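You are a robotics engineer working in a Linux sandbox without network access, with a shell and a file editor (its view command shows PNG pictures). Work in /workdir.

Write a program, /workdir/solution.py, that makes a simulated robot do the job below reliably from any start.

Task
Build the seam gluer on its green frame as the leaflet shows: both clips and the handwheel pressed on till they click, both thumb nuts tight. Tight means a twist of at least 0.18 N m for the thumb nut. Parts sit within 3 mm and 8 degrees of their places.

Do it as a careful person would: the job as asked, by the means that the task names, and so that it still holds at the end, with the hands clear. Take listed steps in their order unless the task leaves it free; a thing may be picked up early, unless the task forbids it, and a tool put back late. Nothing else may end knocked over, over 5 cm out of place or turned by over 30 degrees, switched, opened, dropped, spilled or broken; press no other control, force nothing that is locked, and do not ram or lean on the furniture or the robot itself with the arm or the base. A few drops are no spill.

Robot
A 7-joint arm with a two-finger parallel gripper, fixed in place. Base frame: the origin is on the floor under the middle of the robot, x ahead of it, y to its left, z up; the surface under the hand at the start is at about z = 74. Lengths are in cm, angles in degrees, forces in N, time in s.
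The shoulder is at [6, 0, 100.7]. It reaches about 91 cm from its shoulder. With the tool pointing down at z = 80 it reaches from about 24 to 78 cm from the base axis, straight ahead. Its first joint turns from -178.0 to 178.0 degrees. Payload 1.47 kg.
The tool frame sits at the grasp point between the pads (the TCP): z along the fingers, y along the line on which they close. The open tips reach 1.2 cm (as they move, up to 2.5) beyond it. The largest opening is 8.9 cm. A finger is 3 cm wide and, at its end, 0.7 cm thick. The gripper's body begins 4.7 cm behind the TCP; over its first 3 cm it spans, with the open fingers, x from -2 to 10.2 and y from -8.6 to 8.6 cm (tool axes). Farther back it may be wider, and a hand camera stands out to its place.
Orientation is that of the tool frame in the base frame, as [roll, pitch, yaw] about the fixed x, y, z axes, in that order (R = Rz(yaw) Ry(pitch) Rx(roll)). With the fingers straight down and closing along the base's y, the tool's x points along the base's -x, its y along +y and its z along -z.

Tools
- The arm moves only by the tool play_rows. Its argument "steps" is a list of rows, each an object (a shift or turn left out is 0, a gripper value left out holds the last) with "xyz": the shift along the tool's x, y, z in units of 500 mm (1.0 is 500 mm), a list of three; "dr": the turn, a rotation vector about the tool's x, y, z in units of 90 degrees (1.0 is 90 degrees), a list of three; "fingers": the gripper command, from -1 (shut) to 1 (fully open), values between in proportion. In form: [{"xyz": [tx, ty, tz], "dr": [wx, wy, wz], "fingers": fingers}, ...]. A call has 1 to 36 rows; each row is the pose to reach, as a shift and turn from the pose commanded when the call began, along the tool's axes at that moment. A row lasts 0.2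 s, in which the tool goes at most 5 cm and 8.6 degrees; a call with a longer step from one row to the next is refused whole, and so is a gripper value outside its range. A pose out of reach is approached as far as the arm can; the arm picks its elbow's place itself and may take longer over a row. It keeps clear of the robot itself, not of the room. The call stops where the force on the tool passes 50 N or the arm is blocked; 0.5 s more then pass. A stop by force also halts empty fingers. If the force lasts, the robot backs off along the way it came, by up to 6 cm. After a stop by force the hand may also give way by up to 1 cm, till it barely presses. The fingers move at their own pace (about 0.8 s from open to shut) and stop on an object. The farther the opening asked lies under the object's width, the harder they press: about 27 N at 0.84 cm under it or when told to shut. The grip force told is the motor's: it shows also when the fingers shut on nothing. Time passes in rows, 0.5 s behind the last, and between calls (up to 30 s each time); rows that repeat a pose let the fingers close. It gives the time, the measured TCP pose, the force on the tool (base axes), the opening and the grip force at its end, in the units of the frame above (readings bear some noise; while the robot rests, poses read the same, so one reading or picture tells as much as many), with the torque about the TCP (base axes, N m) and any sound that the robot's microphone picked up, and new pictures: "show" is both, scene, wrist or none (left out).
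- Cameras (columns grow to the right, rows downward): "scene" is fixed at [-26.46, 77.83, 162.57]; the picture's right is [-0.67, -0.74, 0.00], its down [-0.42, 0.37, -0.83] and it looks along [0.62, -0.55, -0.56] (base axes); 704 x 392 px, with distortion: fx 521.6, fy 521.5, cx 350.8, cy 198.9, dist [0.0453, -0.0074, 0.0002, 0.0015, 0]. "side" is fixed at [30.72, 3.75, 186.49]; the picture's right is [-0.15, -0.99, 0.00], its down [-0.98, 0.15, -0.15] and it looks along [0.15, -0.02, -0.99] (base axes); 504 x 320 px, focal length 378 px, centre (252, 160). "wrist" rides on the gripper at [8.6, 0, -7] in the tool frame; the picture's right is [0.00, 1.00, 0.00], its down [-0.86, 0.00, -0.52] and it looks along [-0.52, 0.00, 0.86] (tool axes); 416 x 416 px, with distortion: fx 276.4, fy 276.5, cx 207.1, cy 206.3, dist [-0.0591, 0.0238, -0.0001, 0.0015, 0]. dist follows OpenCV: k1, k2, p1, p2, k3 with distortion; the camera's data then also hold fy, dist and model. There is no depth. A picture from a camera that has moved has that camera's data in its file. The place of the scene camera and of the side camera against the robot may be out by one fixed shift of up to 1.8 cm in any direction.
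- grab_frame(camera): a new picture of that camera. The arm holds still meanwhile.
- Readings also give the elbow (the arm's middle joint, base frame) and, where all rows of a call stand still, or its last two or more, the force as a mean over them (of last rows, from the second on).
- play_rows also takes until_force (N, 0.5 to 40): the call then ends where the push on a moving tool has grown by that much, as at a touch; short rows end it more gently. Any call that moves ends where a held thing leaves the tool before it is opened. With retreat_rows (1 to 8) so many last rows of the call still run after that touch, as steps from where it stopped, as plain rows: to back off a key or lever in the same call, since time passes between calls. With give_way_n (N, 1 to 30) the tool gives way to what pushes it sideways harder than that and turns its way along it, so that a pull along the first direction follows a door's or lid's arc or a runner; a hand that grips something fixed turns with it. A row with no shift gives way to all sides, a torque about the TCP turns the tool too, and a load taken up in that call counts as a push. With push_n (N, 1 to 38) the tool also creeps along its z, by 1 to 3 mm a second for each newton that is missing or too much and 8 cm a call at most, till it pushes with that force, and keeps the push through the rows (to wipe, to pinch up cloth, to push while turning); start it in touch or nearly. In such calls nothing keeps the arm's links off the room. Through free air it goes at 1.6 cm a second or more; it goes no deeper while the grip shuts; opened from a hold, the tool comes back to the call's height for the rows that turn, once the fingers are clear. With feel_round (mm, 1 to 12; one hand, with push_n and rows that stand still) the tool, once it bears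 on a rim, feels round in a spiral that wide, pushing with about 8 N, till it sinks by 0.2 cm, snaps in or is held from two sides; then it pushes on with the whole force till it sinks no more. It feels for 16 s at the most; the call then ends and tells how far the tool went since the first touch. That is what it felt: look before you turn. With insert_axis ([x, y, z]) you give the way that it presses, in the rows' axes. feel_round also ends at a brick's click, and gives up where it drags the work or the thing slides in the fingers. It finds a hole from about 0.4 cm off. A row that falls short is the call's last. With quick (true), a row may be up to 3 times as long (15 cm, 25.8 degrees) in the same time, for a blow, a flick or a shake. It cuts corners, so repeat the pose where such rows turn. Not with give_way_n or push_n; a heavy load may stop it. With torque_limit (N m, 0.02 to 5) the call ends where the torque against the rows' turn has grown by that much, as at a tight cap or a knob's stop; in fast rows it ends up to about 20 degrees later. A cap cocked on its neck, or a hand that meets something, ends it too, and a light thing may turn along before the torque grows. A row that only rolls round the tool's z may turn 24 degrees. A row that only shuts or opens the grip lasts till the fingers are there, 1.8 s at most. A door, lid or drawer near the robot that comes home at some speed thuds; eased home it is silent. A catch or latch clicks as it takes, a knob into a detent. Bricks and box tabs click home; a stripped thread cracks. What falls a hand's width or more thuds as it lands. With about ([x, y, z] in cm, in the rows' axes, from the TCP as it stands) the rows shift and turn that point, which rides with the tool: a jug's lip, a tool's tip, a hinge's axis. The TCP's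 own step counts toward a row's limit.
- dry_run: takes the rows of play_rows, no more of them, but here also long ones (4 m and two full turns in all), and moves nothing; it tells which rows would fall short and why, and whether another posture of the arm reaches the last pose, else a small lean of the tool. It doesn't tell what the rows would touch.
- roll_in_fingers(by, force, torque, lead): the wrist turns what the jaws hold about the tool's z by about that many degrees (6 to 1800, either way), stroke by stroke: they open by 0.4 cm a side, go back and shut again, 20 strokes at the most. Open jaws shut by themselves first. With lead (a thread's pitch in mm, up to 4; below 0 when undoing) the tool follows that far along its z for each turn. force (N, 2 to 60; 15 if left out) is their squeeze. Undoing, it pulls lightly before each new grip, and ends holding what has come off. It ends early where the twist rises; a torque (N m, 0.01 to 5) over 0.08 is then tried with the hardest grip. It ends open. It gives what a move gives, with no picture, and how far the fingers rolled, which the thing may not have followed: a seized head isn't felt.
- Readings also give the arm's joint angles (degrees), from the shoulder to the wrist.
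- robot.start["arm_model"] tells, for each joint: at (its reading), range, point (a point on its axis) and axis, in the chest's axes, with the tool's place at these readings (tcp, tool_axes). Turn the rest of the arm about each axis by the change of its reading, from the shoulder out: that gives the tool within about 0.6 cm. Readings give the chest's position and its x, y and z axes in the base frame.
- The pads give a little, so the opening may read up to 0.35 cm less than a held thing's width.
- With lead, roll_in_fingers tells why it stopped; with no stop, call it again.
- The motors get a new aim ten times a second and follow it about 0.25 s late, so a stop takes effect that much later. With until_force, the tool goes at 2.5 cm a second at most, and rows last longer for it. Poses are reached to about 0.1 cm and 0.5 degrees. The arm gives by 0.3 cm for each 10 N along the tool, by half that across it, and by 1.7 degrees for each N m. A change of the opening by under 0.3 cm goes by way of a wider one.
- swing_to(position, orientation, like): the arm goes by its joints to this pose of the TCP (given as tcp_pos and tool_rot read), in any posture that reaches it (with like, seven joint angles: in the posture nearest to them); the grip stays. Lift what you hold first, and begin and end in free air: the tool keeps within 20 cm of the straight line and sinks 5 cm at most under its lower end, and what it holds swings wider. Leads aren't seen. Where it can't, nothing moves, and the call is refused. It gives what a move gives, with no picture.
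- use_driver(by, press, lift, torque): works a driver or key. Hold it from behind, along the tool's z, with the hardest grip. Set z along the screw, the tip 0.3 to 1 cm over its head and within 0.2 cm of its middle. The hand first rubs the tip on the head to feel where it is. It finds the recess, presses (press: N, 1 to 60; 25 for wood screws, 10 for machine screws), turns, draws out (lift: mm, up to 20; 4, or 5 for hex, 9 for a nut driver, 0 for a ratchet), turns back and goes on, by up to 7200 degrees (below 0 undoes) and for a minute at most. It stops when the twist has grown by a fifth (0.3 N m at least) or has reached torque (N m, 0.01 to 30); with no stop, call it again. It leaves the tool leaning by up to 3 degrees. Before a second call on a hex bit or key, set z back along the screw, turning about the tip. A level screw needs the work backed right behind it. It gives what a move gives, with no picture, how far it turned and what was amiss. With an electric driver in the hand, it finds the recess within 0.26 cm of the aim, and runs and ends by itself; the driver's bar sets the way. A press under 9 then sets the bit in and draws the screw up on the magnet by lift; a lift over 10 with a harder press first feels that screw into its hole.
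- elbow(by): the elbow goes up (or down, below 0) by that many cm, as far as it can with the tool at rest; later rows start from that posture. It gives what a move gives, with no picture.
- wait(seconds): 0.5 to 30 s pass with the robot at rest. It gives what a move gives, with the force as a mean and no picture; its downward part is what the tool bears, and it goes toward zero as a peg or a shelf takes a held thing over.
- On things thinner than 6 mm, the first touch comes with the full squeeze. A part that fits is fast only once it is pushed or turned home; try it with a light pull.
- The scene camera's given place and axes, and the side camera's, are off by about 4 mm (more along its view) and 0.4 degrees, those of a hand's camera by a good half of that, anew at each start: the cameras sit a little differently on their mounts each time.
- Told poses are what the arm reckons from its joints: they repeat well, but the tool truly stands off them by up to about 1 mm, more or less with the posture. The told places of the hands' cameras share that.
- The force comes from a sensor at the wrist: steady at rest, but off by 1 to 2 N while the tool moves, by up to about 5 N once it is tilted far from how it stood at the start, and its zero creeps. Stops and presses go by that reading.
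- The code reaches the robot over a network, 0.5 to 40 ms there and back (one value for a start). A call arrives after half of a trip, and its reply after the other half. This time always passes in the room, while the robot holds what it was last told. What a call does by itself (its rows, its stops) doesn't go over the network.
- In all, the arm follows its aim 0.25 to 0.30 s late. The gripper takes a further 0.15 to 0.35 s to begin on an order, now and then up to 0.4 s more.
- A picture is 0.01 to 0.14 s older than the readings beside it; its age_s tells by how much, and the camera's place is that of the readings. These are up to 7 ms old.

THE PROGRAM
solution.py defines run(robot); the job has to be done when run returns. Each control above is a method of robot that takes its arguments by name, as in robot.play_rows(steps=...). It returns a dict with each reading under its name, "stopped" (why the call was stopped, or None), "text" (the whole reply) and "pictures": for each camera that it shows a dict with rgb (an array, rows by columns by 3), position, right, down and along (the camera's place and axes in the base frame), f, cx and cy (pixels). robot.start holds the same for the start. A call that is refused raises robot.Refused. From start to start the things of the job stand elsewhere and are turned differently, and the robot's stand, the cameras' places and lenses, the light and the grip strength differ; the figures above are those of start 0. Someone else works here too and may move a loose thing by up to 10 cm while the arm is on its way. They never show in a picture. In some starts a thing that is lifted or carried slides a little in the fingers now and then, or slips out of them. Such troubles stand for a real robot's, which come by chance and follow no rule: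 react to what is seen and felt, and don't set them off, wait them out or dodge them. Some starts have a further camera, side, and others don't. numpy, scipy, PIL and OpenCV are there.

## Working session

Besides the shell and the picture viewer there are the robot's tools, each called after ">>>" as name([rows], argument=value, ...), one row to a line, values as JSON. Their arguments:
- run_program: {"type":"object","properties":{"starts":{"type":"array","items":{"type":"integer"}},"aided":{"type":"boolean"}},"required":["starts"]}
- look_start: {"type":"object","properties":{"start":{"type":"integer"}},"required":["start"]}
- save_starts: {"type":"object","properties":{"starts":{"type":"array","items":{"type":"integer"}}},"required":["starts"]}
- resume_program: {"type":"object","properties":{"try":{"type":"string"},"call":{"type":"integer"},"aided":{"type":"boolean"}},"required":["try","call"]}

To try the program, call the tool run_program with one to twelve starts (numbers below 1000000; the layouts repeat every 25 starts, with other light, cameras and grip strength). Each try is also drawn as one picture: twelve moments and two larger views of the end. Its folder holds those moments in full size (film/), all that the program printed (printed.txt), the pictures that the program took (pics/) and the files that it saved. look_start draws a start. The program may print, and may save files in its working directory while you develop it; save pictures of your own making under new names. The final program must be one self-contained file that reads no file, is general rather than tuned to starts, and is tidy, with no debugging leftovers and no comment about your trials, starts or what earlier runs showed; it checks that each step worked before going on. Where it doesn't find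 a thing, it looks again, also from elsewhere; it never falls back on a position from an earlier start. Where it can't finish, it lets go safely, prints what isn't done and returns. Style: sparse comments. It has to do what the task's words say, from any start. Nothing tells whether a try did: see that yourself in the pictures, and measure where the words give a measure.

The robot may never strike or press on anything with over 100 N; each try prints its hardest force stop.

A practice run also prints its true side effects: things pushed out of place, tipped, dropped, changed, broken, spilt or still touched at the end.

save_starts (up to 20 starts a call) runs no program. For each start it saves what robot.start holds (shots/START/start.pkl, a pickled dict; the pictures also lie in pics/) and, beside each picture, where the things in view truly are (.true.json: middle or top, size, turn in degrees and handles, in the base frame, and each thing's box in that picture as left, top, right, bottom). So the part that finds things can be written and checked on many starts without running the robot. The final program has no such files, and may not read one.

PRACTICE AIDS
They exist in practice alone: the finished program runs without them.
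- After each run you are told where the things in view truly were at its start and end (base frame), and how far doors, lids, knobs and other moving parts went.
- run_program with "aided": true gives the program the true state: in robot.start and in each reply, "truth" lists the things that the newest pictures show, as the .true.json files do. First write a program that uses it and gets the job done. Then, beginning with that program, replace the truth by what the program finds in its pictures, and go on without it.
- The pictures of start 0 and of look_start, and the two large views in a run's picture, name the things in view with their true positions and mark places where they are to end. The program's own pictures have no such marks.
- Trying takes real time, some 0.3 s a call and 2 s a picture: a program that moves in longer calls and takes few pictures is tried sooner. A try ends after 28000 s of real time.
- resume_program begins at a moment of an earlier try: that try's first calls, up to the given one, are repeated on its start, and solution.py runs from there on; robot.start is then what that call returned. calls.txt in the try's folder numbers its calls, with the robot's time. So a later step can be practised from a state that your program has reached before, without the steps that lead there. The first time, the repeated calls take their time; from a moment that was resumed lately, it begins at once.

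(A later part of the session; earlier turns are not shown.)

```bash
cd /workdir; cat src/a_base.py src/b_shapes.py src/c_fit.py
```

```text
"""Builds the seam gluer. Lengths are in cm, angles in degrees, poses are 4 x 4 matrices."""
import bisect
import collections
import copy
import functools
import itertools
import re

import cv2
import numpy as np
from scipy import ndimage
from scipy.spatial import cKDTree
from scipy.spatial.transform import Rotation

EX, EY, EZ = np.eye(3)


# ---------------------------------------------------------------- poses

def pose(p=(0, 0, 0), R=None):
    T = np.eye(4)
    T[:3, 3] = p
    if R is not None:
        T[:3, :3] = R
    return T


def shift(x=0.0, y=0.0, z=0.0):
    return pose((x, y, z))


def raised(T, by):
    return shift(z=by) @ T


def turn(axis, degrees):
    return pose(R=cv2.Rodrigues(np.radians(degrees) * np.asarray(axis, float))[0])


def inv(T):
    return pose(-T[:3, :3].T @ T[:3, 3], T[:3, :3].T)


def apply(T, P):
    return np.asarray(P, float) @ T[:3, :3].T + T[:3, 3]


def rotvec(R):
    return Rotation.from_matrix(R[:3, :3]).as_rotvec()


def angle(A, B):
    return np.degrees(2 * np.arcsin(min(np.linalg.norm(A[:3, :3] - B[:3, :3]) / 8 ** 0.5, 1)))


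def gap(A, B):
    return np.linalg.norm(A[:3, 3] - B[:3, 3])


def heading(v):
    return np.degrees(np.arctan2(v[1], v[0]))


def wrap(a):
    return (a + 180) % 360 - 180


def unit(v):
    return v / np.maximum(np.linalg.norm(v, axis=-1, keepdims=True), 1e-9)


def nudge(T, d):
    """T shifted by d[:3] and turned about its own origin by d[3:] (radians)."""
    return pose(T[:3, 3] + d[:3], cv2.Rodrigues(np.asarray(d[3:], float))[0] @ T[:3, :3])


def reading_pose(reply):
    return pose(reply["tcp_pos"], Rotation.from_euler("xyz", reply["tool_rot"], degrees=True).as_matrix())


# ---------------------------------------------------------------- shapes

def rect(u0, u1, v0, v1):
    return [(u0, v0), (u1, v0), (u1, v1), (u0, v1)]


def arc(u, v, r, a0, a1, n):
    return [(u + r * np.cos(a), v + r * np.sin(a)) for a in np.radians(np.linspace(a0, a1, n))]


def circle(u, v, r, n=16):
    return arc(u, v, r * (1 + 3.3 / n ** 2), 0, 360, n + 1)[:-1]


class Prism:
    """An outline with holes, drawn out along one axis; the outline uses the other two in their order."""

    def __init__(self, axis, lo, hi, outline, *holes):
        self.order = [a for a in range(3) if a != axis] + [axis]
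        self.lo, self.hi = min(lo, hi), max(lo, hi)
        self.rings = []
        for k, ring in enumerate((outline,) + holes):
            ring = np.array(ring, float)
            after = np.roll(ring, -1, 0)
            area = np.sum(ring[:, 0] * after[:, 1] - ring[:, 1] * after[:, 0])
            self.rings.append(ring if (area > 0) == (k == 0) else ring[::-1])
        self.a = np.vstack(self.rings)
        self.d = np.vstack([np.roll(r, -1, 0) - r for r in self.rings])
        self.low = self.lift([*self.a.min(0), self.lo])
        self.high = self.lift([*self.a.max(0), self.hi])

    def lift(self, P):
        return np.asarray(P, float)[..., np.argsort(self.order)]

    def covers(self, uv):
        s = (uv[:, 1:2] - self.a[:, 1]) / np.where(self.d[:, 1] == 0, 1e-12, self.d[:, 1])
        return ((s >= 0) & (s < 1) & (self.a[:, 0] + s * self.d[:, 0] > uv[:, :1])).sum(1) % 2 == 1

    def contains(self, P):
        out = np.all((P > self.low) & (P < self.high), 1)
        out[out] = self.covers(P[out][:, self.order[:2]])
        return out

    def cuts(self, P, D, near, far):
        """Which of the rays P + t D meet it while they are in its box, from t = near to far."""
        p, d, near, far = P[:, self.order[:2]], D[:, self.order[:2]], near[:, None], far[:, None]
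        wu, wv = self.a[:, 0] - p[:, :1], self.a[:, 1] - p[:, 1:]
        det = d[:, :1] * self.d[:, 1] - d[:, 1:] * self.d[:, 0] + 1e-12
        t, s = (wu * self.d[:, 1] - wv * self.d[:, 0]) / det, (wu * d[:, 1:] - wv * d[:, :1]) / det
        return ((t > near) & (t < far) & (s >= 0) & (s <= 1)).any(1) | self.covers(p + d * (near + far) / 2)

    def edges(self):
        """Each edge as its two ends and the normals of its two faces."""
        for ring in self.rings:
            d = unit(np.roll(ring, -1, 0) - ring)
            normal = np.c_[d[:, 1], -d[:, 0], 0 * d[:, 0]]
            for k, a in enumerate(ring):
                b = ring[(k + 1) % len(ring)]
                yield self.lift([[*a, self.lo], [*b, self.lo], normal[k], -EZ])
                yield self.lift([[*a, self.hi], [*b, self.hi], normal[k], EZ])
                yield self.lift([[*a, self.lo], [*a, self.hi], normal[k], normal[k - 1]])


def box(x0, x1, y0, y1, z0, z1):
    return Prism(2, z0, z1, rect(x0, x1, y0, y1))


def spindle(*steps):
    """Round steps (radius, from, to) along y."""
    return [Prism(1, a, b, circle(0, 0, r, 24)) for r, a, b in steps]


class Shape:
    """A union of prisms, with points along its edges; mute picks points that aren't to be matched."""

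    def __init__(self, prisms, step=0.2, mute=None):
        self.prisms = prisms
        self.boxes = np.array([[p.low for p in prisms], [p.high for p in prisms]])
        self.plain = np.array([len(p.a) == 4 and not p.d.prod(1).any() for p in prisms])
        self.low, self.high = self.boxes[0].min(0), self.boxes[1].max(0)
        rows = []
        for a, b, n1, n2 in itertools.chain(*(p.edges() for p in prisms)):
            n = max(1, int(np.linalg.norm(b - a) / step))
            rows += [(a + (b - a) * (k + 0.5) / n, unit(b - a), n1, n2) for k in range(n)]
        P, tangent, n1, n2 = np.array(rows).transpose(1, 0, 2)
        sharp = np.sum(n1 * n2, 1) < 0.8
        ahead, side1, side2 = (self.contains(P + 0.02 * d) for d in (n1 + n2, n1 - n2, n2 - n1))
        keep = np.where(sharp, np.where(ahead, ~(side1 & side2), side1 == side2), ~ahead)
        self.wire = P[keep]
        if mute:
            keep &= ~mute(P)
        fold = (sharp & ahead)[:, None]
        out = np.where(fold & side1[:, None], n2 - n1, np.where(fold & side2[:, None], n1 - n2, n1 + n2))
        self.P, self.tangent, self.n1, self.n2 = P[keep], tangent[keep], n1[keep], n2[keep]
        self.sharp, self.outside = sharp[keep], (P + 0.02 * out)[keep]

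    def skin(self):
        """Points just under the surface, about evenly spread."""
        step = np.clip(np.linalg.norm(self.high - self.low) / 25, 0.2, 0.4)
        P = np.vstack([np.stack(np.meshgrid(*(np.linspace(a + 0.04, b - 0.04, int((b - a) / step) + 2)
                                              for a, b in zip(p.low, p.high))), -1).reshape(-1, 3) for p in self.prisms])
        P = P[self.contains(P)]
        return P[~np.all([self.contains(P + s * 0.7 * step * e) for e in np.eye(3) for s in (1, -1)], 0)]

    def cloud(self):
        return np.vstack([self.wire, self.skin])

    def contains(self, P):
        return np.any([p.contains(P) for p in self.prisms], 0)

    def hides(self, P, eye):
        D, near, far = eye - P + 1e-9, 0.0, 1.0
        for k in range(3):
            t0, t1 = (self.boxes[:, :, k, None] - P[:, k]) / D[:, k]
            near, far = np.maximum(near, np.minimum(t0, t1)), np.minimum(far, np.maximum(t0, t1))
        crossed = near < far
        out = crossed[self.plain].any(0)
        for i in np.flatnonzero(crossed.any(1) & ~self.plain):
            k = np.flatnonzero(crossed[i] & ~out)
            out[k] = self.prisms[i].cuts(P[k], D[k], near[i, k], far[i, k])
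        return out

    def seen_from(self, eye):
        """The edge points in sight, and which of them lie on the outline."""
        f1, f2 = (np.sum(n * (eye - self.P), 1) > 0 for n in (self.n1, self.n2))
        k = np.flatnonzero(np.where(self.sharp, f1 | f2, f1 != f2))
        k = k[~self.hides(self.outside[k], eye)]
        return k, (f1 != f2)[k]


# ---------------------------------------------------------------- pictures and edge matching

class View:
    """A picture with the poses of its camera and of the hand, and the fingers that hide part of it."""

    def __init__(self, picture, camera, hand=None, fingers=None):
        self.picture, self.rgb = picture, picture["rgb"].astype(np.float32)
        self.h, self.w = self.rgb.shape[:2]
        self.f = np.array([picture["f"], picture.get("fy", picture["f"])], float)
        self.c = np.array([picture["cx"], picture["cy"]], float)
        self.dist = np.array(picture.get("dist", np.zeros(5)), float)
        self.camera, self.hand = camera, hand
        self.screens = [(fingers, hand)] if fingers else []
        r, g, b = self.rgb.transpose(2, 0, 1)
        luma = cv2.GaussianBlur(0.3 * r + 0.55 * g + 0.15 * b, (0, 0), 0.6)
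        chroma = cv2.GaussianBlur(np.dstack([r - g, (r + g) / 2 - b]), (0, 0), 0.9)
        self.tones = np.dstack([luma, 0.6 * chroma])
        self.open = np.ones((self.h, self.w), np.uint8)
        for shape, T in self.screens:
            for prism in shape.prisms:
                corners = self.project(apply(T, list(itertools.product(*zip(prism.low, prism.high)))))
                cv2.fillConvexPoly(self.open, cv2.convexHull(corners.astype(np.int32)), 0)
        log = np.log(cv2.GaussianBlur(self.rgb, (0, 0), 0.8) + 6)
        tint = np.dstack([log.mean(2), log[..., 0] - log[..., 1], log[..., 1] - log[..., 2]])
        dull = (self.open > 0) & (np.abs(tint[..., 1:]).max(2) < 0.25)
        self.tint = tint - np.median(tint[dull if dull.any() else self.open > 0], 0)
        shade = ndimage.median_filter((self.tint[..., 0] * dull)[4::8, 4::8], 13)
        self.tint[..., 0] -= cv2.resize(np.clip(shade, -0.4, 0.25), (self.w, self.h))

    def project(self, P):
        Q = apply(inv(self.camera), P)
        x, y = (Q[..., k] / np.maximum(Q[..., 2], 0.5) for k in (0, 1))
        r2 = np.minimum(x * x + y * y, 1.5)
        k1, k2, p1, p2, k3 = self.dist
        s = 1 + r2 * (k1 + r2 * (k2 + r2 * k3))
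        return np.stack([x * s + 2 * p1 * x * y + p2 * (r2 + 2 * x * x),
                         y * s + 2 * p2 * x * y + p1 * (r2 + 2 * y * y)], -1) * self.f + self.c

    def rays(self, uv):
        K = np.array([[self.f[0], 0, self.c[0]], [0, self.f[1], self.c[1]], [0, 0, 1]])
        xy = cv2.undistortPoints(np.asarray(uv, float).reshape(-1, 1, 2), K, self.dist)[:, 0]
        return np.c_[xy, np.ones(len(xy))] @ self.camera[:3, :3].T

    def on_level(self, uv, z):
        d, eye = self.rays(uv), self.camera[:3, 3]
        return eye + d * ((z - eye[2]) / np.minimum(d[:, 2], -1e-3))[:, None]

    def shows(self, P, others=(), margin=4):
        uv = self.project(P)
        ok = np.all((uv > margin) & (uv < np.array([self.w, self.h]) - 1 - margin), 1)
        for shape, T in (*self.screens, *others):
            if ok.any():
                ok[ok] = ~shape.hides(apply(inv(T), P[ok]), apply(inv(T), self.camera[:3, 3]))
        return ok

    def edges(self, shape, T, others=()):
        """The shape's edge points in sight: their numbers, pixels, and normals in the picture."""
        k, outline = shape.seen_from(apply(inv(T), self.camera[:3, 3]))
        ok = self.shows(apply(T, shape.outside[k]), others)
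        k, outline = k[ok], outline[ok]
        uv = self.project(apply(T, shape.P[k]))
        along = unit(self.project(apply(T, shape.P[k] + 0.01 * shape.tangent[k])) - uv)
        return k, uv, np.c_[-along[:, 1], along[:, 0]], outline

    def slopes(self, uv, normal, reach):
        """How steeply the picture changes along each normal, in half pixels up to reach either way."""
        s = np.arange(-reach - 1, reach + 1.1, 0.5)
        along = np.c_[normal[:, 1], -normal[:, 0]]
        profile = 0
        for t in (-1.2, 0, 1.2):
            at = ((uv + t * along)[:, None] + s[:, None] * normal[:, None]).astype(np.float32)
            profile = profile + cv2.remap(self.tones, at, None, cv2.INTER_CUBIC, borderMode=cv2.BORDER_REPLICATE) / 3
        return s[1:-1], np.linalg.norm(profile[:, 2:] - profile[:, :-2], axis=2)

    def match(self, uv, normal, reach):
        """The offset to the likeliest edge on each normal, and its weight (0 to 1).

        With a long reach, the shift that suits all points best is sought first.
        """
        near = min(reach, 2.5)
        s, g = self.slopes(uv, normal, reach + (near if reach > near else 0))
        clear, centre = g ** 2 / (g ** 2 + 6.0 ** 2), np.zeros((len(uv), 1))
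        if reach > near:
            shifts = np.mgrid[-reach:reach + 1, -reach:reach + 1].reshape(2, -1)
            shifts = shifts[:, np.hypot(*shifts) <= reach]
            votes = np.take_along_axis(g ** 2 / (g ** 2 + 10.0 ** 2), np.round(2 * (normal @ shifts - s[0])).astype(int), 1)
            centre = normal @ shifts[:, [np.argmax(votes.mean(0) * (1 - 0.1 * np.hypot(*shifts) / reach))]]
        peak = (g[:, 1:-1] >= g[:, :-2]) & (g[:, 1:-1] > g[:, 2:])
        weight = clear[:, 1:-1] * peak * np.maximum(1 - ((s[1:-1] - centre) / (near + 0.7)) ** 2, 0) ** 2
        i, j = np.arange(len(uv)), np.argmax(weight, 1)
        a, b, c = g[i, j], g[i, j + 1], g[i, j + 2]
        return s[j + 1] + 0.5 * np.clip(0.5 * (a - c) / np.minimum(a - 2 * b + c, -1e-6), -0.5, 0.5), weight[i, j]

    def pull(self, P, normal, origin):
        """How far each point moves along its normal in the picture as a body shifts and turns about origin."""
        uv = self.project(P)
        g = np.stack([np.sum((self.project(P + 0.01 * e) - uv) * normal, 1) / 0.01 for e in np.eye(3)], 1)
        return np.c_[g, np.cross(P - origin, g)]

    def residuals(self, shape, T, reach, others=()):
        k, uv, normal, outline = self.edges(shape, T, others)
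        if len(k) < 6:
            return np.zeros((0, 3)), np.zeros((0, 2)), np.zeros(0), np.zeros(0), np.zeros(0, bool)
        return (apply(T, shape.P[k]), normal, *self.match(uv, normal, reach), outline)


def leeway(across, up, tilt, spin):
    """The motions that a fit may use, each at its usual size."""
    return np.diag([across, across, up, *np.radians([tilt, tilt, spin])])


def fit(shape, start, views, slack, others=(), reaches=(5, 3, 2, 1.5)):
    """Pulls the shape's edges onto those in the pictures. Gives the pose and the share of edges found."""
    T, d, found, seen = start, np.zeros(slack.shape[1]), 0.0, 0.0
    for reach in reaches:
        H, b, found, seen = np.eye(len(d)), -d, 0.0, 0.0
        for view in views:
            P, normal, offset, weight, outline = view.residuals(shape, T, reach, others)
            J = view.pull(P, normal, T[:3, 3]) @ slack
            H, b = H + J.T @ (J * weight[:, None]), b + J.T @ (offset * weight)
            found, seen = found + weight @ (1 + outline), seen + np.sum(1 + outline)
        d = d + np.linalg.solve(H, b)
        T = nudge(start, slack @ d)
    return T, found / (seen + 10)


def best_fit(results):
    return max(results, key=lambda result: result[1])


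def polish(shape, T, views, slack, others=()):
    """A fit from several poses close by, since neighbouring edges are easily taken for one another."""
    steps = [np.zeros(6)] + [s * d / np.linalg.norm(d[:3]) for d in slack.T if np.linalg.norm(d[:3]) > 0.1 for s in (0.2, -0.2)]
    return best_fit(fit(shape, nudge(T, d), views, slack, others, (2.5, 2, 1.5, 1.5)) for d in steps)


def find_fingers(fingers, views):
    """The mean of the pictures, in which only the fingers stay sharp, and the camera's shift that they call for."""
    mean = View({**views[0].picture, "rgb": np.mean([v.rgb for v in views], 0)}, inv(views[0].hand) @ views[0].camera)
    starts = [shift(*d) for d in itertools.product(np.linspace(-0.7, 0.7, 11), repeat=3)]
    starts.sort(key=lambda T: -mean.residuals(fingers, T, 2.5)[3].sum())
    T = best_fit(fit(fingers, T, [mean], leeway(0.3, 0.3, 0.01, 0.01)) for T in starts[:30])[0]
    return mean, -T[:3, 3] @ mean.camera[:3, :3]


def calibrate(shape, start, views, fingers, mean, seat):
    """Fits a fixed thing and the camera's seat on the hand together. Gives the pose and the seat's correction."""
    size = np.concatenate([np.diag(leeway(2, 1.5, 0.01, 5)), np.diag(leeway(0.25, 0.25, 0.35, 0.35))]
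                          + [np.diag(leeway(0.05, 0.05, 0.06, 0.06))] * len(views))
    d = np.zeros((2 + len(views), 6))
    d[1, :3] = seat
    for reach in np.repeat((10, 7, 5, 4, 3, 2.5, 2, 1.5), 3):
        T, H, b = nudge(start, d[0]), np.diag(size ** -2), -d.ravel() * size ** -2
        for i, view in [*enumerate(views), (None, mean)]:
            view, own = copy.copy(view), [1] if i is None else [1, 2 + i]
            view.camera = view.camera @ nudge(np.eye(4), d[own].sum(0))
            P, normal, offset, weight, _ = view.residuals(*((fingers, np.eye(4), 2) if i is None else (shape, T, reach)))
            J = np.zeros((len(P),) + d.shape)
            J[:, 0] = 0 if i is None else view.pull(P, normal, T[:3, 3])
            J[:, own] = -(view.pull(P, normal, view.camera[:3, 3]) @ np.kron(np.eye(2), view.camera[:3, :3]))[:, None]
            J, weight = J.reshape(len(P), d.size), weight * (3 if i is None else 1)
            H, b = H + J.T @ (J * weight[:, None]), b + J.T @ (offset * weight)
        d += np.linalg.solve(H, b).reshape(d.shape)
    return nudge(start, d[0]), nudge(np.eye(4), d[1])


def likeness(tint, colour):
    """How well tints (brightness, red over green, green over blue, all against the table's) suit a colour."""
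    misses = [(t - np.clip(t, low, high)) * sharpness
              for t, low, high, sharpness in zip(cv2.split(tint), colour[0::2], colour[1::2], (6.7, 14.3, 11.1))]
    return np.exp(-0.5 * sum(miss * miss for miss in misses))


def colour_fit(kind, T, views, others=()):
    """How well the thing's own colour ends at its outline in the pictures (0 to 1)."""
    marks = [0.0]
    for view in views:
        k, uv, normal, outline = view.edges(kind.shape, T, others)
        outline &= kind.painted(kind.shape.P[k])
        if outline.any():
            at = np.float32([uv[outline] + s * normal[outline] for s in (2, -2)])
            a, b = likeness(cv2.remap(view.tint, at, None, cv2.INTER_LINEAR), kind.colour)
            marks += list(np.maximum(a, b) if kind.grey else abs(a - b))
    return min(1.0, 1.8 * np.mean(marks))


class Flat:
    """A square of one picture, laid out on level planes, in which outlines are searched for."""
    CELL, WAYS = 0.25, 12

    def __init__(self, view, centre, radius):
        self.view = view
        steps = np.arange(-int(radius / self.CELL), int(radius / self.CELL) + 1) * self.CELL
        self.xy = np.stack(np.meshgrid(centre[0] + steps, centre[1] + steps, indexing="ij"), -1)
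        blur = 0.3 * self.CELL * view.f[0] / np.linalg.norm(view.camera[:3, 3] - centre)
        self.tint = cv2.GaussianBlur(view.tint, (0, 0), blur)

    @functools.lru_cache(4)
    def tints(self, z):
        """The picture laid out at this height, and where it shows anything."""
        uv = self.view.project(np.dstack([self.xy, np.full(self.xy.shape[:2], z)])[::2, ::2]).astype(np.float32)
        uv = cv2.warpAffine(uv, np.float32([[2, 0, 0], [0, 2, 0]]), self.xy.shape[1::-1])
        tint = cv2.remap(self.tint, uv, None, cv2.INTER_LINEAR, borderMode=cv2.BORDER_REPLICATE)
        return tint, cv2.erode(cv2.remap(self.view.open, uv, None, cv2.INTER_NEAREST), np.ones((3, 3), np.uint8))

    @functools.lru_cache(20)
    def edges(self, z):
        """For each direction, how clear an edge runs that way at this height."""
        tint, seen = self.tints(z)
        gy, gx = (cv2.Sobel(tint, -1, *d, scale=0.25) for d in ((1, 0), (0, 1)))
        xx, xy, yy = (cv2.transform(a, np.ones((1, 3))) for a in (gx * gx, gx * gy, gy * gy))
        c, s = np.float32([yy - xx, -2 * xy]) * (seen / (xx + yy + 0.1 ** 2))
        ways = np.float32(2 * np.pi * np.arange(self.WAYS) / self.WAYS)
        return [cv2.GaussianBlur(np.maximum(c * np.cos(a) + s * np.sin(a), 0) ** 2, (3, 3), 0.7) for a in ways]

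    def gather(self, maps, P, window):
        total, (i0, i1, j0, j1) = 0, window
        for plane, (i, j) in zip(maps, np.round(P[:, :2] / self.CELL).astype(int)):
            total = total + plane[i0 + i:i1 + i, j0 + j:j1 + j]
        return total / len(P)

    def spots(self, kind, rest, count):
        """The likeliest poses of a thing that lies like rest, turned about the vertical."""
        P, tangent, skin, halo = kind.plan(rest)
        radius = np.linalg.norm(P[:, :2], axis=1).max()
        pad = int(max(radius, np.linalg.norm(halo[:, :2], axis=1).max()) / self.CELL) + 2
        tint, seen = self.tints(np.median(skin[:, 2]))
        like = likeness(tint, kind.colour) * seen
        hopeful = cv2.blur(like, (pad, pad))[pad:-pad, pad:-pad] > 0.08
        if not hopeful.any():
            return []
        (i0, j0), (i1, j1) = np.argwhere(hopeful).min(0) + pad, np.argwhere(hopeful).max(0) + pad + 1
        planes = [self.edges(round(z * 2.5) / 2.5) for z in P[:, 2]]
        span = kind.span(rest)
        yaws = np.linspace(0, span, int(np.radians(span) * radius / 0.45) + 1, endpoint=False)
        best, which = np.zeros((i1 - i0, j1 - j0), np.float32), np.zeros((i1 - i0, j1 - j0))
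        for yaw in yaws:
            ways = np.round((np.degrees(np.arctan2(tangent[:, 1], tangent[:, 0])) + yaw) / 180 * self.WAYS).astype(int)
            Z = turn(EZ, yaw)
            score = self.gather([p[w % self.WAYS] for p, w in zip(planes, ways)], apply(Z, P), (i0, i1, j0, j1))
            inner, outer = (self.gather([like] * len(Q), apply(Z, Q), (i0, i1, j0, j1)) for Q in (skin, halo))
            score *= inner if kind.grey else np.maximum(inner - outer, 0)
            which[score > best] = yaw
            best = np.maximum(best, score)
        peaks = np.argwhere((best == ndimage.maximum_filter(best, 7)) & (best > 0.04))
        peaks = sorted(peaks, key=lambda p: -best[p[0], p[1]])[:count]
        return [(best[i, j], shift(*self.xy[i0 + i, j0 + j]) @ turn(EZ, which[i, j]) @ rest) for i, j in peaks]
```

```bash
cd /workdir; cat src/d_parts.py src/e_hand.py src/f_scene.py
```

```text
# ---------------------------------------------------------------- the kit

def slider(height, top, bottom):
    def outline(w):
        return ([(-w, 0)] + (arc(0, 0, 0.53, 180, 0, 7) if bottom else []) + [(w, 0), (w, height)]
                + (arc(0, height, 0.53, 0, -180, 7) if top else []) + [(-w, height)])
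    return Shape([Prism(1, -0.96, -0.675, outline(1.6)), Prism(1, -0.675, 0.675, outline(1.06)),
                  Prism(1, 0.675, 0.96, outline(1.6))], 0.15)


def slab(x, y, height, bore, holes):
    return Shape([Prism(2, 0, height, rect(-x, x, -y, y), *(circle(u, v, bore) for u, v in holes))], 0.2)


def rounded(x, y, r):
    return [p for k, (u, v) in enumerate(((1, 1), (-1, 1), (-1, -1), (1, -1)))
            for p in arc(u * (x - r), v * (y - r), r, 90 * k, 90 * k + 90, 4)]


def roller(radius, tail):
    return Shape(spindle((0.45, -tail, -6.35), (0.73, -6.35, -5), (radius, -5, 5), (0.73, 5, 6.35), (0.45, 6.35, 8.6)))


def frame_shape():
    prisms = [box(-9.8, 8.2, -9, 9, 0, 0.93)]
    upright = [(-2.2, 0.93), (3.99, 0.93), (3.99, 7.57), (3.85, 7.57), (3.29, 6.97), (3.29, 6.16), (2.2, 6.16),
               (2.2, 11.65), (1.1, 11.65), (1.1, 3.93), (-1.1, 3.93), (-1.1, 11.65), (-2.2, 11.65)]
    for s in (1, -1):
        prisms += [Prism(1, s * 6.83, s * 8.01, upright),
                   box(-7.88, -3.55, s * 3.7, s * 5.12, 0.93, 7.35), box(5.0, 7.41, s * 3.7, s * 5.12, 0.93, 6.9),
                   Prism(1, -3, 3, rect(min(s * 3.05, s * 3.45), max(s * 3.05, s * 3.45), 0.93, 1.55)),
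                   box(-2, 2, s * 5.83, s * 6.23, 0.93, 1.55)]
        prisms += [Prism(2, z0, z1, circle(x, s * y, r, 12)) for x, y, r, z0, z1 in (
            (1.66, 7.42, 0.26, 11.65, 12.5), (-1.66, 7.42, 0.26, 11.65, 12.5), (-6.92, 4.4, 0.28, 7.35, 10.55),
            (-4.12, 4.4, 0.25, 7.35, 9.35), (6.23, 4.4, 0.25, 6.9, 8.12))]
    return Shape(prisms, 0.3, lambda P: (abs(P[:, 2] - 11.45) < 0.35) & (abs(P[:, 1]) > 6))


class Kind:
    """A sort of thing. colour bounds its tint; twins names its axes of half turns, a capital that of any turn."""

    def __init__(self, name, shape, colour, twins="z", count=1):
        self.name, self.shape, self.colour, self.count = name, shape, np.float32(colour), count
        self.middle, self.size = (shape.low + shape.high) / 2, shape.high - shape.low
        self.round = next(("XYZ".index(a) for a in twins if a.isupper()), None)
        axes = [np.eye(3)["xyz".index(a)] for a in twins if a.islower()]
        self.twins = [np.eye(4)] + [pose(self.middle) @ turn(axis, 180) @ pose(-self.middle) for axis in axes]
        self.lookalikes = [np.eye(4)]
        self.grey = colour in (METAL, WHITE, BLACK)
        self.plans = {}

    def painted(self, P):
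        """Which of these points have its colour: of a roller only the barrel."""
        return abs(P[:, 1]) < (5.1 if self.round == 1 else np.inf)

    def lying(self, R, level):
        """The pose with this turn that rests on the level."""
        return shift(z=level - apply(R, self.shape.wire)[:, 2].min()) @ R

    def nearest_twin(self, T, like):
        """Of the poses that look the same as T, the one turned least from like."""
        twins = [T @ S for S in self.twins]
        if self.round is not None:
            a, b = (self.round + 1) % 3, (self.round + 2) % 3
            turns = [U[:3, :3].T @ like[:3, :3] for U in twins]
            twins = [U @ turn(np.eye(3)[self.round], heading((R[a, a] + R[b, b], R[b, a] - R[a, b]))) for U, R in zip(twins, turns)]
        return min(twins, key=lambda U: angle(U, like))

    def span(self, rest):
        """The turn about the vertical after which it looks the same."""
        if self.round is not None:
            return 0 if abs(rest[2, self.round]) > 0.9 else 360 / len(self.twins)
        return 180 if any((rest @ S @ inv(rest))[2, 2] > 0.9 for S in self.twins[1:]) else 360

    def plan(self, rest):
        """Seen from above: points and directions of its lower edges, points on it and points around it."""
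        key = rest.round(2).tobytes()
        if key not in self.plans:
            eye = apply(inv(rest), [60, 50, 1e4])
            k = self.shape.seen_from(eye)[0]
            P, tangent = apply(rest, self.shape.P[k]), self.shape.tangent[k] @ rest[:3, :3].T
            k = np.flatnonzero((abs(tangent[:, 2]) < 0.8) & (P[:, 2] < P[:, 2].min() + (4 if self is FRAME else 7)))
            k = k[np.linspace(0, len(k) - 1, 56).astype(int)]
            skin, wire = (Q[self.painted(Q)] for Q in (self.shape.skin, self.shape.wire))
            skin = skin[~self.shape.hides(skin + 0.2 * unit(eye), eye)]
            skin, wire = apply(rest, skin[np.linspace(0, len(skin) - 1, 23).astype(int)]), apply(rest, wire)
            ways = np.c_[circle(0, 0, 1), np.zeros(16)]
            halo = wire[np.argmax(wire @ ways.T, 0)] + ways * (0.6 + 0.25 * np.ptp(P[k, 2]))
            self.plans[key] = P[k], tangent[k], skin, halo
        return self.plans[key]


GREEN = (-1.3, 0.1, -0.8, -0.2, -0.05, 0.35)
WOOD = (-0.9, 0.3, 0.15, 0.42, 0.15, 0.45)
METAL = (-0.5, 0.9, -0.08, 0.08, -0.14, 0.14)
BRASS = (-0.9, 0.6, 0.1, 0.36, 0.42, 0.95)
BLACK = (-2.0, -0.25, -0.1, 0.1, -0.25, 0.08)
WHITE = (0.1, 1.2, -0.05, 0.1, -0.08, 0.12)

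FRAME = Kind("frame", frame_shape(), GREEN, "")
RACK = Kind("rack", Shape([box(-9.25, 9.25, -8, 8, 0, 0.45), box(-9.25, 9.25, 7, 8, 0.45, 2.9),
                           box(-9.25, 9.25, -8, -7, 0.45, 2.9)], 0.3), WOOD)
REST = Kind("plate rest", Shape([box(-7.5, 7.5, 2, 3, 0, 1.4), box(-7.5, 7.5, -3, -2, 0, 1.4),
                                 box(-1.2, 1.2, -2, 2, 0, 0.6)], 0.3), WOOD)
CRADLE = Kind("wheel cradle", Shape([box(-2.6, 2.6, -1.6, 1.6, 0, 1.2)], 0.3), WOOD)
PAN = Kind("paste pan", Shape([Prism(2, 0.3, 3.6, rounded(2.9, 5.7, 0.66), rounded(2.66, 5.46, 0.45)),
                               Prism(2, 0, 0.3, rounded(2.9, 5.7, 0.66))], 0.25), METAL)
LOW = Kind("low bronze bearing", slider(1.8, True, False), (-1.2, 0.7, 0.08, 0.36, 0.28, 0.95), "z", 2)
TALL = Kind("tall white bearing", slider(3.8, True, True), WHITE, "xyz", 2)
BLOCK = Kind("black pressure block", slider(2.08, False, True), BLACK, "z", 2)
STEEL = Kind("steel paste roller", roller(2.2, 10.8), METAL, "Y")
RUBBER = Kind("red rubber roller", roller(1.6, 8.6), (-0.8, 0.2, 0.55, 1.2, -0.1, 0.25), "Yz")
ROD = Kind("brass metering rod", Shape(spindle((0.38, -8.25, -5), (0.54, -6.7, -6.3), (0.6, -5, 5), (0.38, 5, 8.25),
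                                               (0.54, 6.3, 6.7), (0.78, 8.25, 10.4))), BRASS, "Y")
CLIP = Kind("orange clip", slab(2.4, 0.9, 1.4, 0.28, [(1.66, 0), (-1.66, 0)]),
            (-0.8, 0.3, 0.45, 0.8, 0.3, 0.8), "xyz", 2)
WHEEL = Kind("handwheel", Shape([Prism(1, -0.9, 0.9, circle(0, 0, 2.09, 24), circle(0, 0, 0.5)),
                                 Prism(1, -1.12, -0.9, circle(0, 0, 1.25, 24))]), BLACK, "Y")
PLATE = Kind("yellow delivery plate", slab(1.9, 5.6, 0.8, 0.34, [(0, 4.4), (0, -4.4)]),
             (-0.3, 0.6, -0.02, 0.24, 0.42, 1.05), "xyz")
FEED = Kind("feed table", slab(2.9, 5.6, 0.6, 0.355, [(u, v) for u in (1.4, -1.4) for v in (4.4, -4.4)]), METAL, "xyz")
GUIDE = Kind("blue side guide", slab(2.7, 0.8, 1.2, 0.35, [(1.4, 0), (-1.4, 0)]),
             (-0.8, 0.4, -0.6, -0.2, -0.6, -0.2), "xyz", 2)
NUT = Kind("thumb nut", Shape([Prism(2, 0, 0.4, circle(0, 0, 0.7), circle(0, 0, 0.28)),
                               Prism(2, 0.4, 1.42, circle(0, 0, 1.28, 24), circle(0, 0, 0.28))], 0.15), BRASS, "Z", 2)
FRAME.lookalikes = [pose(FRAME.middle) @ turn(EZ, a) @ pose(-FRAME.middle) for a in (0, 90, 180, 270)]
for _kind in (STEEL, ROD, WHEEL):
    _kind.lookalikes += [shift(y=share * _kind.middle[1]) @ turn(EZ, 180) for share in (0, 2.3)]
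for _kind in (LOW, TALL, BLOCK):
    _kind.lookalikes.append(turn(EZ, 90))
PARTS = (PAN, LOW, STEEL, ROD, TALL, RUBBER, BLOCK, CLIP, WHEEL, PLATE, FEED, GUIDE, NUT)


# ---------------------------------------------------------------- the hand

def fingertip(width):
    """How far the tips reach beyond the TCP at this opening."""
    return np.sqrt(5.5 ** 2 - (width / 2 - 0.9) ** 2) - 2.99


def hand_boxes(width):
    """The hand's room as low and high corners in tool axes; the first four are the fingers."""
    h, tip = width / 2, fingertip(width)
    sided = [(1.55, 0.72, tip - 1.0, tip), (1.55, 1.45, tip - 4.0, tip - 1.0),
             (1.7, 2.3, tip - 4.8, tip - 4.0), (2.0, 4.2, -9.0, tip - 4.8)]
    boxes = [((-x, min(s * h, s * (h + t)), z0), (x, max(s * h, s * (h + t)), z1)) for x, t, z0, z1 in sided for s in (1, -1)]
    return np.array(boxes + [((-2.0, -4.2, -7.7), (2.75, 4.2, -4.55)), ((-3.8, -5.2, -17.0), (3.8, 5.2, -7.7)),
                             ((-4.8, -4.8, -30.0), (4.8, 4.8, -17.0)), ((6.4, -2.1, -10.4), (11.3, 2.1, -5.4)),
                             ((3.0, -0.8, -13.5), (8.0, 0.8, -8.5))])


def corners(boxes):
    return np.where(np.array(list(itertools.product((0, 1), repeat=3)))[:, None], boxes[:, 1], boxes[:, 0])


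@functools.lru_cache(32)
def finger_screen(width):
    """What of the hand can hide things from its camera."""
    h, tip = width / 2, fingertip(width)
    return Shape([box(-x, x, s * (h + t0), s * (h + t1), z0, z1) for s in (1, -1) for x, t0, t1, z0, z1 in (
        (1.62, 0.03, 0.8, tip - 4.2, tip + 0.05), (1.1, 0.8, 1.45, tip - 4.2, tip - 1.2), (1.8, 0, 2.0, -6, tip - 3.7),
        (1.8, 2.0, 4.0, -6, tip - 5))], 9)


def finger_shape(width):
    """The fingers, with only those edges that stand out against the table."""
    h, tip = width / 2, fingertip(width)
    return Shape([box(-1.39, 1.61, s * h, s * (h + 0.68), tip - 4.2, tip - 0.22) for s in (1, -1)], 0.15,
                 lambda P: (P[:, 2] < tip - 3.5) | ((abs(P[:, 1]) > h + 0.6) & (P[:, 2] < tip - 1.2))
                 | ((P[:, 0] > 1.3) & (abs(P[:, 1]) < h + 0.6)))


# ---------------------------------------------------------------- what lies where

TABLE_FRONT, CRADLE_LIFT = 35, 0.44
LEDGES = (0.2, 1.2, 2.4, 5.0, 7.6, 9.6, 11.6)


class Thing:
    def __init__(self, kind, T, score=1.0):
        self.kind, self.T, self.score = kind, T, score
        self.loose = kind in PARTS

    @property
    def middle(self):
        return apply(self.T, self.kind.middle)


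def apart(things):
    """The best thing at each spot, best first."""
    kept = []
    for thing in sorted(things, key=lambda t: -t.score):
        if thing.score > 0.2 and all(np.linalg.norm(thing.middle - t.middle) > 2.5 for t in kept):
            kept.append(thing)
    return kept


class Scene:
    """The things found so far, and the walls and boards around them."""

    def __init__(self, table):
        self.table = table
        self.things, self.borders, self.shunned = [], [], []
        self.first_views, self.first_spots = [], []
        self.frame = None

    def solids(self, *but):
        return [(t.kind.shape, t.T) for t in self.things if t not in but] + self.borders

    def near(self, point, radius, *but):
        """The solids that come within radius of the point."""
        local = [(s, T, apply(inv(T), point)) for s, T in self.solids(*but)]
        return [(s, T) for s, T, p in local if np.linalg.norm(p - np.clip(p, s.low, s.high)) < radius]

    def usual_rests(self, kind):
        lifts = {PLATE: (0, 0.7, 1.4), FEED: (0, 0.7, 1.4), STEEL: (1.2,), RUBBER: (1.8,), ROD: (2.6,), WHEEL: (CRADLE_LIFT,)}
        return [kind.lying(np.eye(4), self.table + lift) for lift in lifts.get(kind, (0,))]

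    def settle(self, kind, T, views, *but, free=False, trust=0.0):
        """The thing fitted to the pictures from about this pose. trust stands in for a colour that doesn't suit."""
        slack = leeway(0.5, 0.3 if kind.round == 1 else 0.03, 0.2, 8)
        if free or kind in (PLATE, FEED):
            slack = leeway(0.5, 0.8, 10, 8)
        others, P = self.near(apply(T, kind.middle), 12, *but), apply(T, kind.shape.wire[::23]) + 0.2 * EZ
        if len(views) > 1:
            worth = [v.shows(P, others).mean() / gap(v.camera, T) for v in views]
            views = [views[k] for k in np.argsort(worth)[-5:] if worth[k] > 0] or views[:1]
        reach = int(np.clip(0.7 * views[0].f[0] / min(gap(v.camera, T) for v in views), 5, 14))
        T, share = fit(kind.shape, T, views, slack, others, (reach, 5, 3, 2, 1.5))
        inside = self.bordered(apply(T, kind.shape.wire[::9])).mean() > 0.1
        return Thing(kind, T, 0.0 if inside else share * max(colour_fit(kind, T, views, others), trust))

    def search(self, kind, flats, rests, tries=24, free=False):
        """The places where the pictures may show such a thing, best first."""
        seeds, views = [], [flat.view for flat in flats]
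        lookalikes = kind.lookalikes if rests[0][2, 2] > 0.99 else [np.eye(4)]
        for flat in flats:
            spots = [spot for rest in rests for spot in flat.spots(kind, rest, 30)]
            middles = np.reshape([apply(T, kind.middle) for _, T in spots], (-1, 3))
            sound = flat.view.shows(middles + [0, 0, 0.3], self.solids()) & ~self.taken(kind, middles)
            seeds += [(score, T) for score, T in itertools.compress(spots, sound) if not free or self.borne(kind, T, 2.5)]
        tried, found = [], []
        for _, T in sorted(seeds, key=lambda seed: -seed[0]):
            if len(tried) < tries and all(gap(T, U) > 0.7 or angle(T, kind.nearest_twin(U, T)) > 20 for U in tried):
                tried.append(T)
                found += [self.settle(kind, T @ S, views, free=free) for S in lookalikes]
        found = sorted(found, key=lambda t: -t.score)
        found += [self.settle(kind, t.T, views, free=free) for t in found[:5]]
        return sorted(found, key=lambda t: -t.score)

    def find_stray(self, kind, flats, expected):
        """The places where a missing part may lie, best first. Its expected lie is None if it has fallen."""
        views, rests = [flat.view for flat in flats], [RESTS[k] for k in steady_rests(kind) | {expected or 0}]
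        found = self.search(kind, flats, self.usual_rests(kind), 16)[:6]
        for R in rests:
            found += self.search(kind, flats, [kind.lying(R, self.table)], 12)[:4]
        found = self.weigh(found, views, expected)
        if not found or found[0].score < 0.65:
            lifted = [self.search(kind, flats, [kind.lying(R, self.table + z) for z in LEDGES], 16, True)[:4] for R in rests]
            found = apart(found + self.weigh(sum(lifted, []), views, expected))
        return apart(self.weigh(sum((self.other_lies(t, rests, views) for t in found[:3]), []), views, expected) + found)

    def other_lies(self, thing, rests, views):
        """The likeliest ways in which a part could lie at this spot, also on a slant."""
        kind, (T, rest) = thing.kind, resting(thing.kind, thing.T)
        yaw, floor = heading((T @ inv(RESTS[rest]))[:3, 0]), apply(T, kind.shape.wire)[:, 2].min()
        found = [thing]
        for R, a in itertools.product(rests, (0, 90, 180, 270)):
            for level in {self.table, max(self.table, round(floor, 1))}:
                U = kind.lying(turn(EZ, yaw + a) @ R, level)
                U = shift(*(thing.middle - apply(U, kind.middle))[:2]) @ U
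                found.append(self.settle(kind, U, views, free=level > self.table))
        found = sorted(found, key=lambda t: -t.score)[:4]
        return found + [self.settle(kind, t.T, views, free=True) for t in found]

    def grounded(self, kind, T, tilt=4.0, height=0.5):
        """The pose laid flat on the table or on the part's holder if it nearly lies there, else None."""
        U, rest = resting(kind, T)
        upright, middle = U @ inv(RESTS[rest]), apply(T, kind.middle)
        cradled = kind is WHEEL and any(t.kind is CRADLE and gap(t.T, T) < 3 for t in self.things)
        for lift in (0, REST.shape.high[2]) if kind in (PLATE, FEED) else (CRADLE_LIFT * cradled,):
            U = kind.lying(turn(EZ, heading(upright[:3, 0])) @ RESTS[rest], self.table + lift)
            off = middle - apply(U, kind.middle)
            if upright[2, 2] > np.cos(np.radians(tilt)) and abs(off[2]) < height:
                return shift(*off[:2]) @ U

    def weigh(self, found, views, expected):
        """Marks down odd lies, what few pictures show, and what was to be seen before the part fell."""
        weighed = []
        for thing in found:
            kind, P = thing.kind, apply(thing.T, thing.kind.shape.wire[::7])
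            if P[:, 2].min() > self.table - 0.5 and not self.taken(kind, thing.middle[None])[0]:
                sight = sum(v.shows(P + [0, 0, 0.2], self.near(thing.middle, 20)).mean() for v in views)
                score = thing.score * min(0.55 + 0.3 * sight, 1) * (1 if expected in (None, lie(kind, thing.T)) else 0.88)
                if self.grounded(kind, thing.T, 2, 0.15) is None:
                    score *= 0.94 if self.borne(kind, thing.T, 1.0) else 0.55
                if self.inside(apply(thing.T, kind.shape.cloud[::5])).mean() > 0.25:
                    score *= 0.55
                if expected is None and all(np.linalg.norm(thing.middle - spot) > 3 for spot in self.first_spots):
                    before = [v for v in self.first_views if v.shows(P).mean() > 0.5]
                    score -= 0.7 * max(self.settle(kind, thing.T, before).score - 0.2, 0) if before else 0
                weighed.append(Thing(kind, self.above_table(kind, resting(kind, thing.T)[0]), score))
        return apart(weighed)

    def inside(self, P, *but):
        """Which of these points lie in a solid."""
        solids = self.near(P.mean(0), np.linalg.norm(np.ptp(P, axis=0)), *but)
        return np.any([np.zeros(len(P), bool)] + [shape.contains(apply(inv(T), P)) for shape, T in solids], 0)

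    def borne(self, kind, T, within):
        """Whether something lies that close under a part at this pose."""
        P = apply(T, kind.shape.wire[::len(kind.shape.wire) // 60])
        P = np.vstack([P - drop * EZ for drop in np.arange(0, within + 0.01, 0.25)])
        return P[:, 2].min() < self.table or self.inside(P).any()

    def astray(self, thing, views):
        """The pose of a part that clearly isn't at its known place, else None."""
        shape, others = thing.kind.shape, self.near(thing.middle, 15, thing)
        if not self.in_sight(thing, views, 0.15):
            return None
        share = polish(shape, thing.T, views, leeway(0.05, 0.05, 0.5, 0.5), others)[1]
        guesses = [nudge(thing.T, np.r_[0, 0, up, np.radians(tilt) @ thing.T[:3, :3].T]) for up, tilt in (
            (0, (0, 0, 0)), (0.7, (0, 0, 0)), (1.5, (0, 0, 0)), (2.5, (0, 0, 0)), (1, (10, 0, 0)), (1, (-10, 0, 0)), (1, (0, 15, 0)), (1, (0, -15, 0)))]
        T, best = best_fit(fit(shape, guess, views, leeway(0.3, 0.5, 6, 3), others, (9, 5, 3, 2, 1.5)) for guess in guesses)
        self.debug = share, best, T
        T = thing.kind.nearest_twin(T, thing.T)
        off = np.abs(apply(T, thing.kind.middle) - thing.middle) > (0.28, 0.28, 0.4)
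        return T if share < 0.25 or (best > 1.15 * share and (off.any() or angle(T, thing.T) > 7)) else None

    def lacks(self, kind):
        return kind.count - sum(t.kind is kind for t in self.things)

    def loose(self, kind):
        return [t for t in self.things if t.kind is kind and t.loose]

    def take_stock(self, flats, least):
        """Adds the things that are lacking, as far as the pictures show them that well."""
        for kind in (RUBBER, PAN, PLATE, FEED, CLIP, GUIDE, LOW, NUT, ROD, STEEL, REST, TALL, BLOCK, WHEEL):
            if self.lacks(kind):
                for thing in self.search(kind, flats, self.usual_rests(kind)):
                    if thing.score > least and self.lacks(kind) and not self.taken(kind, thing.middle[None])[0]:
                        self.things.append(Thing(kind, self.above_table(kind, thing.T), thing.score))

    def add_holders(self, views):
        """The rack under the rollers and the cradle under the handwheel."""
        for kind, holder in ((RUBBER, RACK), (WHEEL, CRADLE)):
            for thing in self.loose(kind):
                T = shift(*thing.T[:2, 3], self.table) @ turn(EZ, heading(thing.T[:3, 1]) - 90)
                self.things.append(self.settle(RACK, T, views) if holder is RACK else Thing(holder, T))

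    def confirm(self, thing, views):
        """The thing as these pictures show it near its known pose, or None."""
        kind = thing.kind
        lookalikes = kind.lookalikes if thing.T[2, 2] > 0.99 else [np.eye(4)]
        starts = [nudge(thing.T @ S, np.r_[d, 0, 0, 0, np.radians(a)]) for S in lookalikes
                  for d, a in (((0, 0), 0), ((0, 0), 14), ((0, 0), -14), ((0.6, 0), 0), ((-0.6, 0), 0), ((0, 0.6), 0), ((0, -0.6), 0))]
        found = [self.settle(kind, T, views, thing, trust=0.65) for T in starts]
        best = max(found, key=lambda t: t.score * (1.06 if angle(t.T, thing.T) < 45 else 1))
        if best.score > 0.4:
            others = self.near(best.middle, 12, thing)
            flat = self.grounded(kind, best.T, height=0.2 if kind in (STEEL, RUBBER, ROD) else 0.45)
            slack = leeway(0.3, 0.3, 3 if kind in (PLATE, FEED) else 0.3, 3) if flat is None else leeway(0.3, 0.005, 0.05, 3)
            T = polish(kind.shape, best.T if flat is None else flat, views, slack, others)[0]
            return Thing(kind, self.above_table(kind, T), best.score)

    def above_table(self, kind, T):
        return raised(T, max(self.table - apply(T, kind.shape.wire)[:, 2].min(), 0))

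    def in_sight(self, thing, views, share=0.6):
        P, others = apply(thing.T, thing.kind.shape.wire[::7]) + [0, 0, 0.2], self.solids(thing)
        return [v for v in views if v.shows(P, others).mean() > share]

    def refine_near(self, centre, views):
        for thing in self.things:
            if thing.loose and thing is not centre and gap(thing.T, centre.T) < 12 and self.in_sight(thing, views):
                seen = self.settle(thing.kind, thing.T, views, thing)
                thing.T = self.above_table(thing.kind, seen.T) if seen.score > 0.55 else thing.T

    def recheck(self, views):
        """Forgets the loose parts that are no longer where they were."""
        for thing in [t for t in self.things if t.loose]:
            showing = self.in_sight(thing, views)
            if showing and self.settle(thing.kind, thing.T, showing, thing).score < 0.35:
                self.things.remove(thing)

    def taken(self, kind, P, but=None):
        """Which points lie off the table or in a part that is known already."""
        out = self.bordered(P)
        if self.frame:
            out |= apply(inv(self.frame.T), P)[:, 0] < -TABLE_FRONT
        for thing in self.things:
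            Q, shape = apply(inv(thing.T), P), thing.kind.shape
            if thing is not but and thing.kind in PARTS and (thing.kind is not PAN or kind is PAN or kind.grey):
                out |= np.all((Q > shape.low - 0.3) & (Q < shape.high + 0.3), 1)
        return out

    def find_borders(self, flats):
        """Long straight edges at table level round the frame: leaning boards behind it, walls beside it."""
        self.borders = []
        depth, side = np.arange(13, 62, 0.25), np.arange(-80, 80, 0.5)
        grid = np.dstack([*np.meshgrid(depth, side, indexing="ij"), np.zeros((len(depth), len(side)))])
        for yaw, swings in ((0, range(-6, 7)), (90, (0,)), (-90, (0,))):
            lines = []
            for T in (self.frame.T @ turn(EZ, yaw + a) for a in swings):
                edge, seen = self.edge_map(flats, apply(T, grid), heading(T[:3, 1]))
                lined = ndimage.binary_closing(ndimage.uniform_filter1d(edge, 3, axis=1) > 0.4, np.ones((1, 7)))
                for i, run in ndimage.find_objects(ndimage.label(lined, [[0, 0, 0], [1, 1, 1], [0, 0, 0]])[0]):
                    a, b = side[run][[0, -1]]
                    ends = seen[i, :run.start][0, -6:].all(), seen[i, run.stop:][0, :6].all()
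                    if b - a > (19 if all(ends) else 12) and yaw == 0:
                        a, b = a - (0.4 if ends[0] else 40), b + (0.4 if ends[1] else 40)
                        lines.append((depth[i][0] - edge[i, run].sum() / 20, T, depth[i][0], a, b, 15))
                    elif b - a > 12 and yaw != 0 and lined[i].sum() > 0.6 * seen[i].sum():
                        lines.append((depth[i][0], T, depth[i][0], -99, 99, 0))
            for _, T, d, a, b, back in sorted(lines, key=lambda line: line[0]):
                if not self.bordered(apply(T, [[d + 3, np.clip(0, a + 1.5, b - 1.5), 1]])).any():
                    outline = [(d - 1, -1), (d - 1 + back, 27 if back else 80), (d + 60, 27), (d + 60, -1)]
                    self.borders.append((Shape([Prism(1, a, b, outline)], 99), T))

    def edge_map(self, flats, P, direction):
        """How clear an edge of that heading runs through each point of the table, and where any picture shows it."""
        edge, seen = np.zeros(P.shape[:2]), np.zeros(P.shape[:2])
        for flat in flats:
            plane = flat.edges(self.table)[round(direction / 180 * flat.WAYS) % flat.WAYS]
            at = np.float32((P[..., :2] - flat.xy[0, 0]) / flat.CELL)[..., ::-1].copy()
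            edge += cv2.remap(cv2.dilate(plane, np.ones((3, 3), np.uint8)), at, None, cv2.INTER_LINEAR)
            seen += cv2.remap(flat.tints(self.table)[1], at, None, cv2.INTER_NEAREST)
        seen *= ~self.bordered(P.reshape(-1, 3)).reshape(seen.shape)
        return edge * (seen > 0) / np.maximum(seen, 1), seen > 0

    def bordered(self, P):
        return np.any([np.zeros(len(P), bool)] + [shape.contains(apply(inv(T), P)) for shape, T in self.borders], 0)
```

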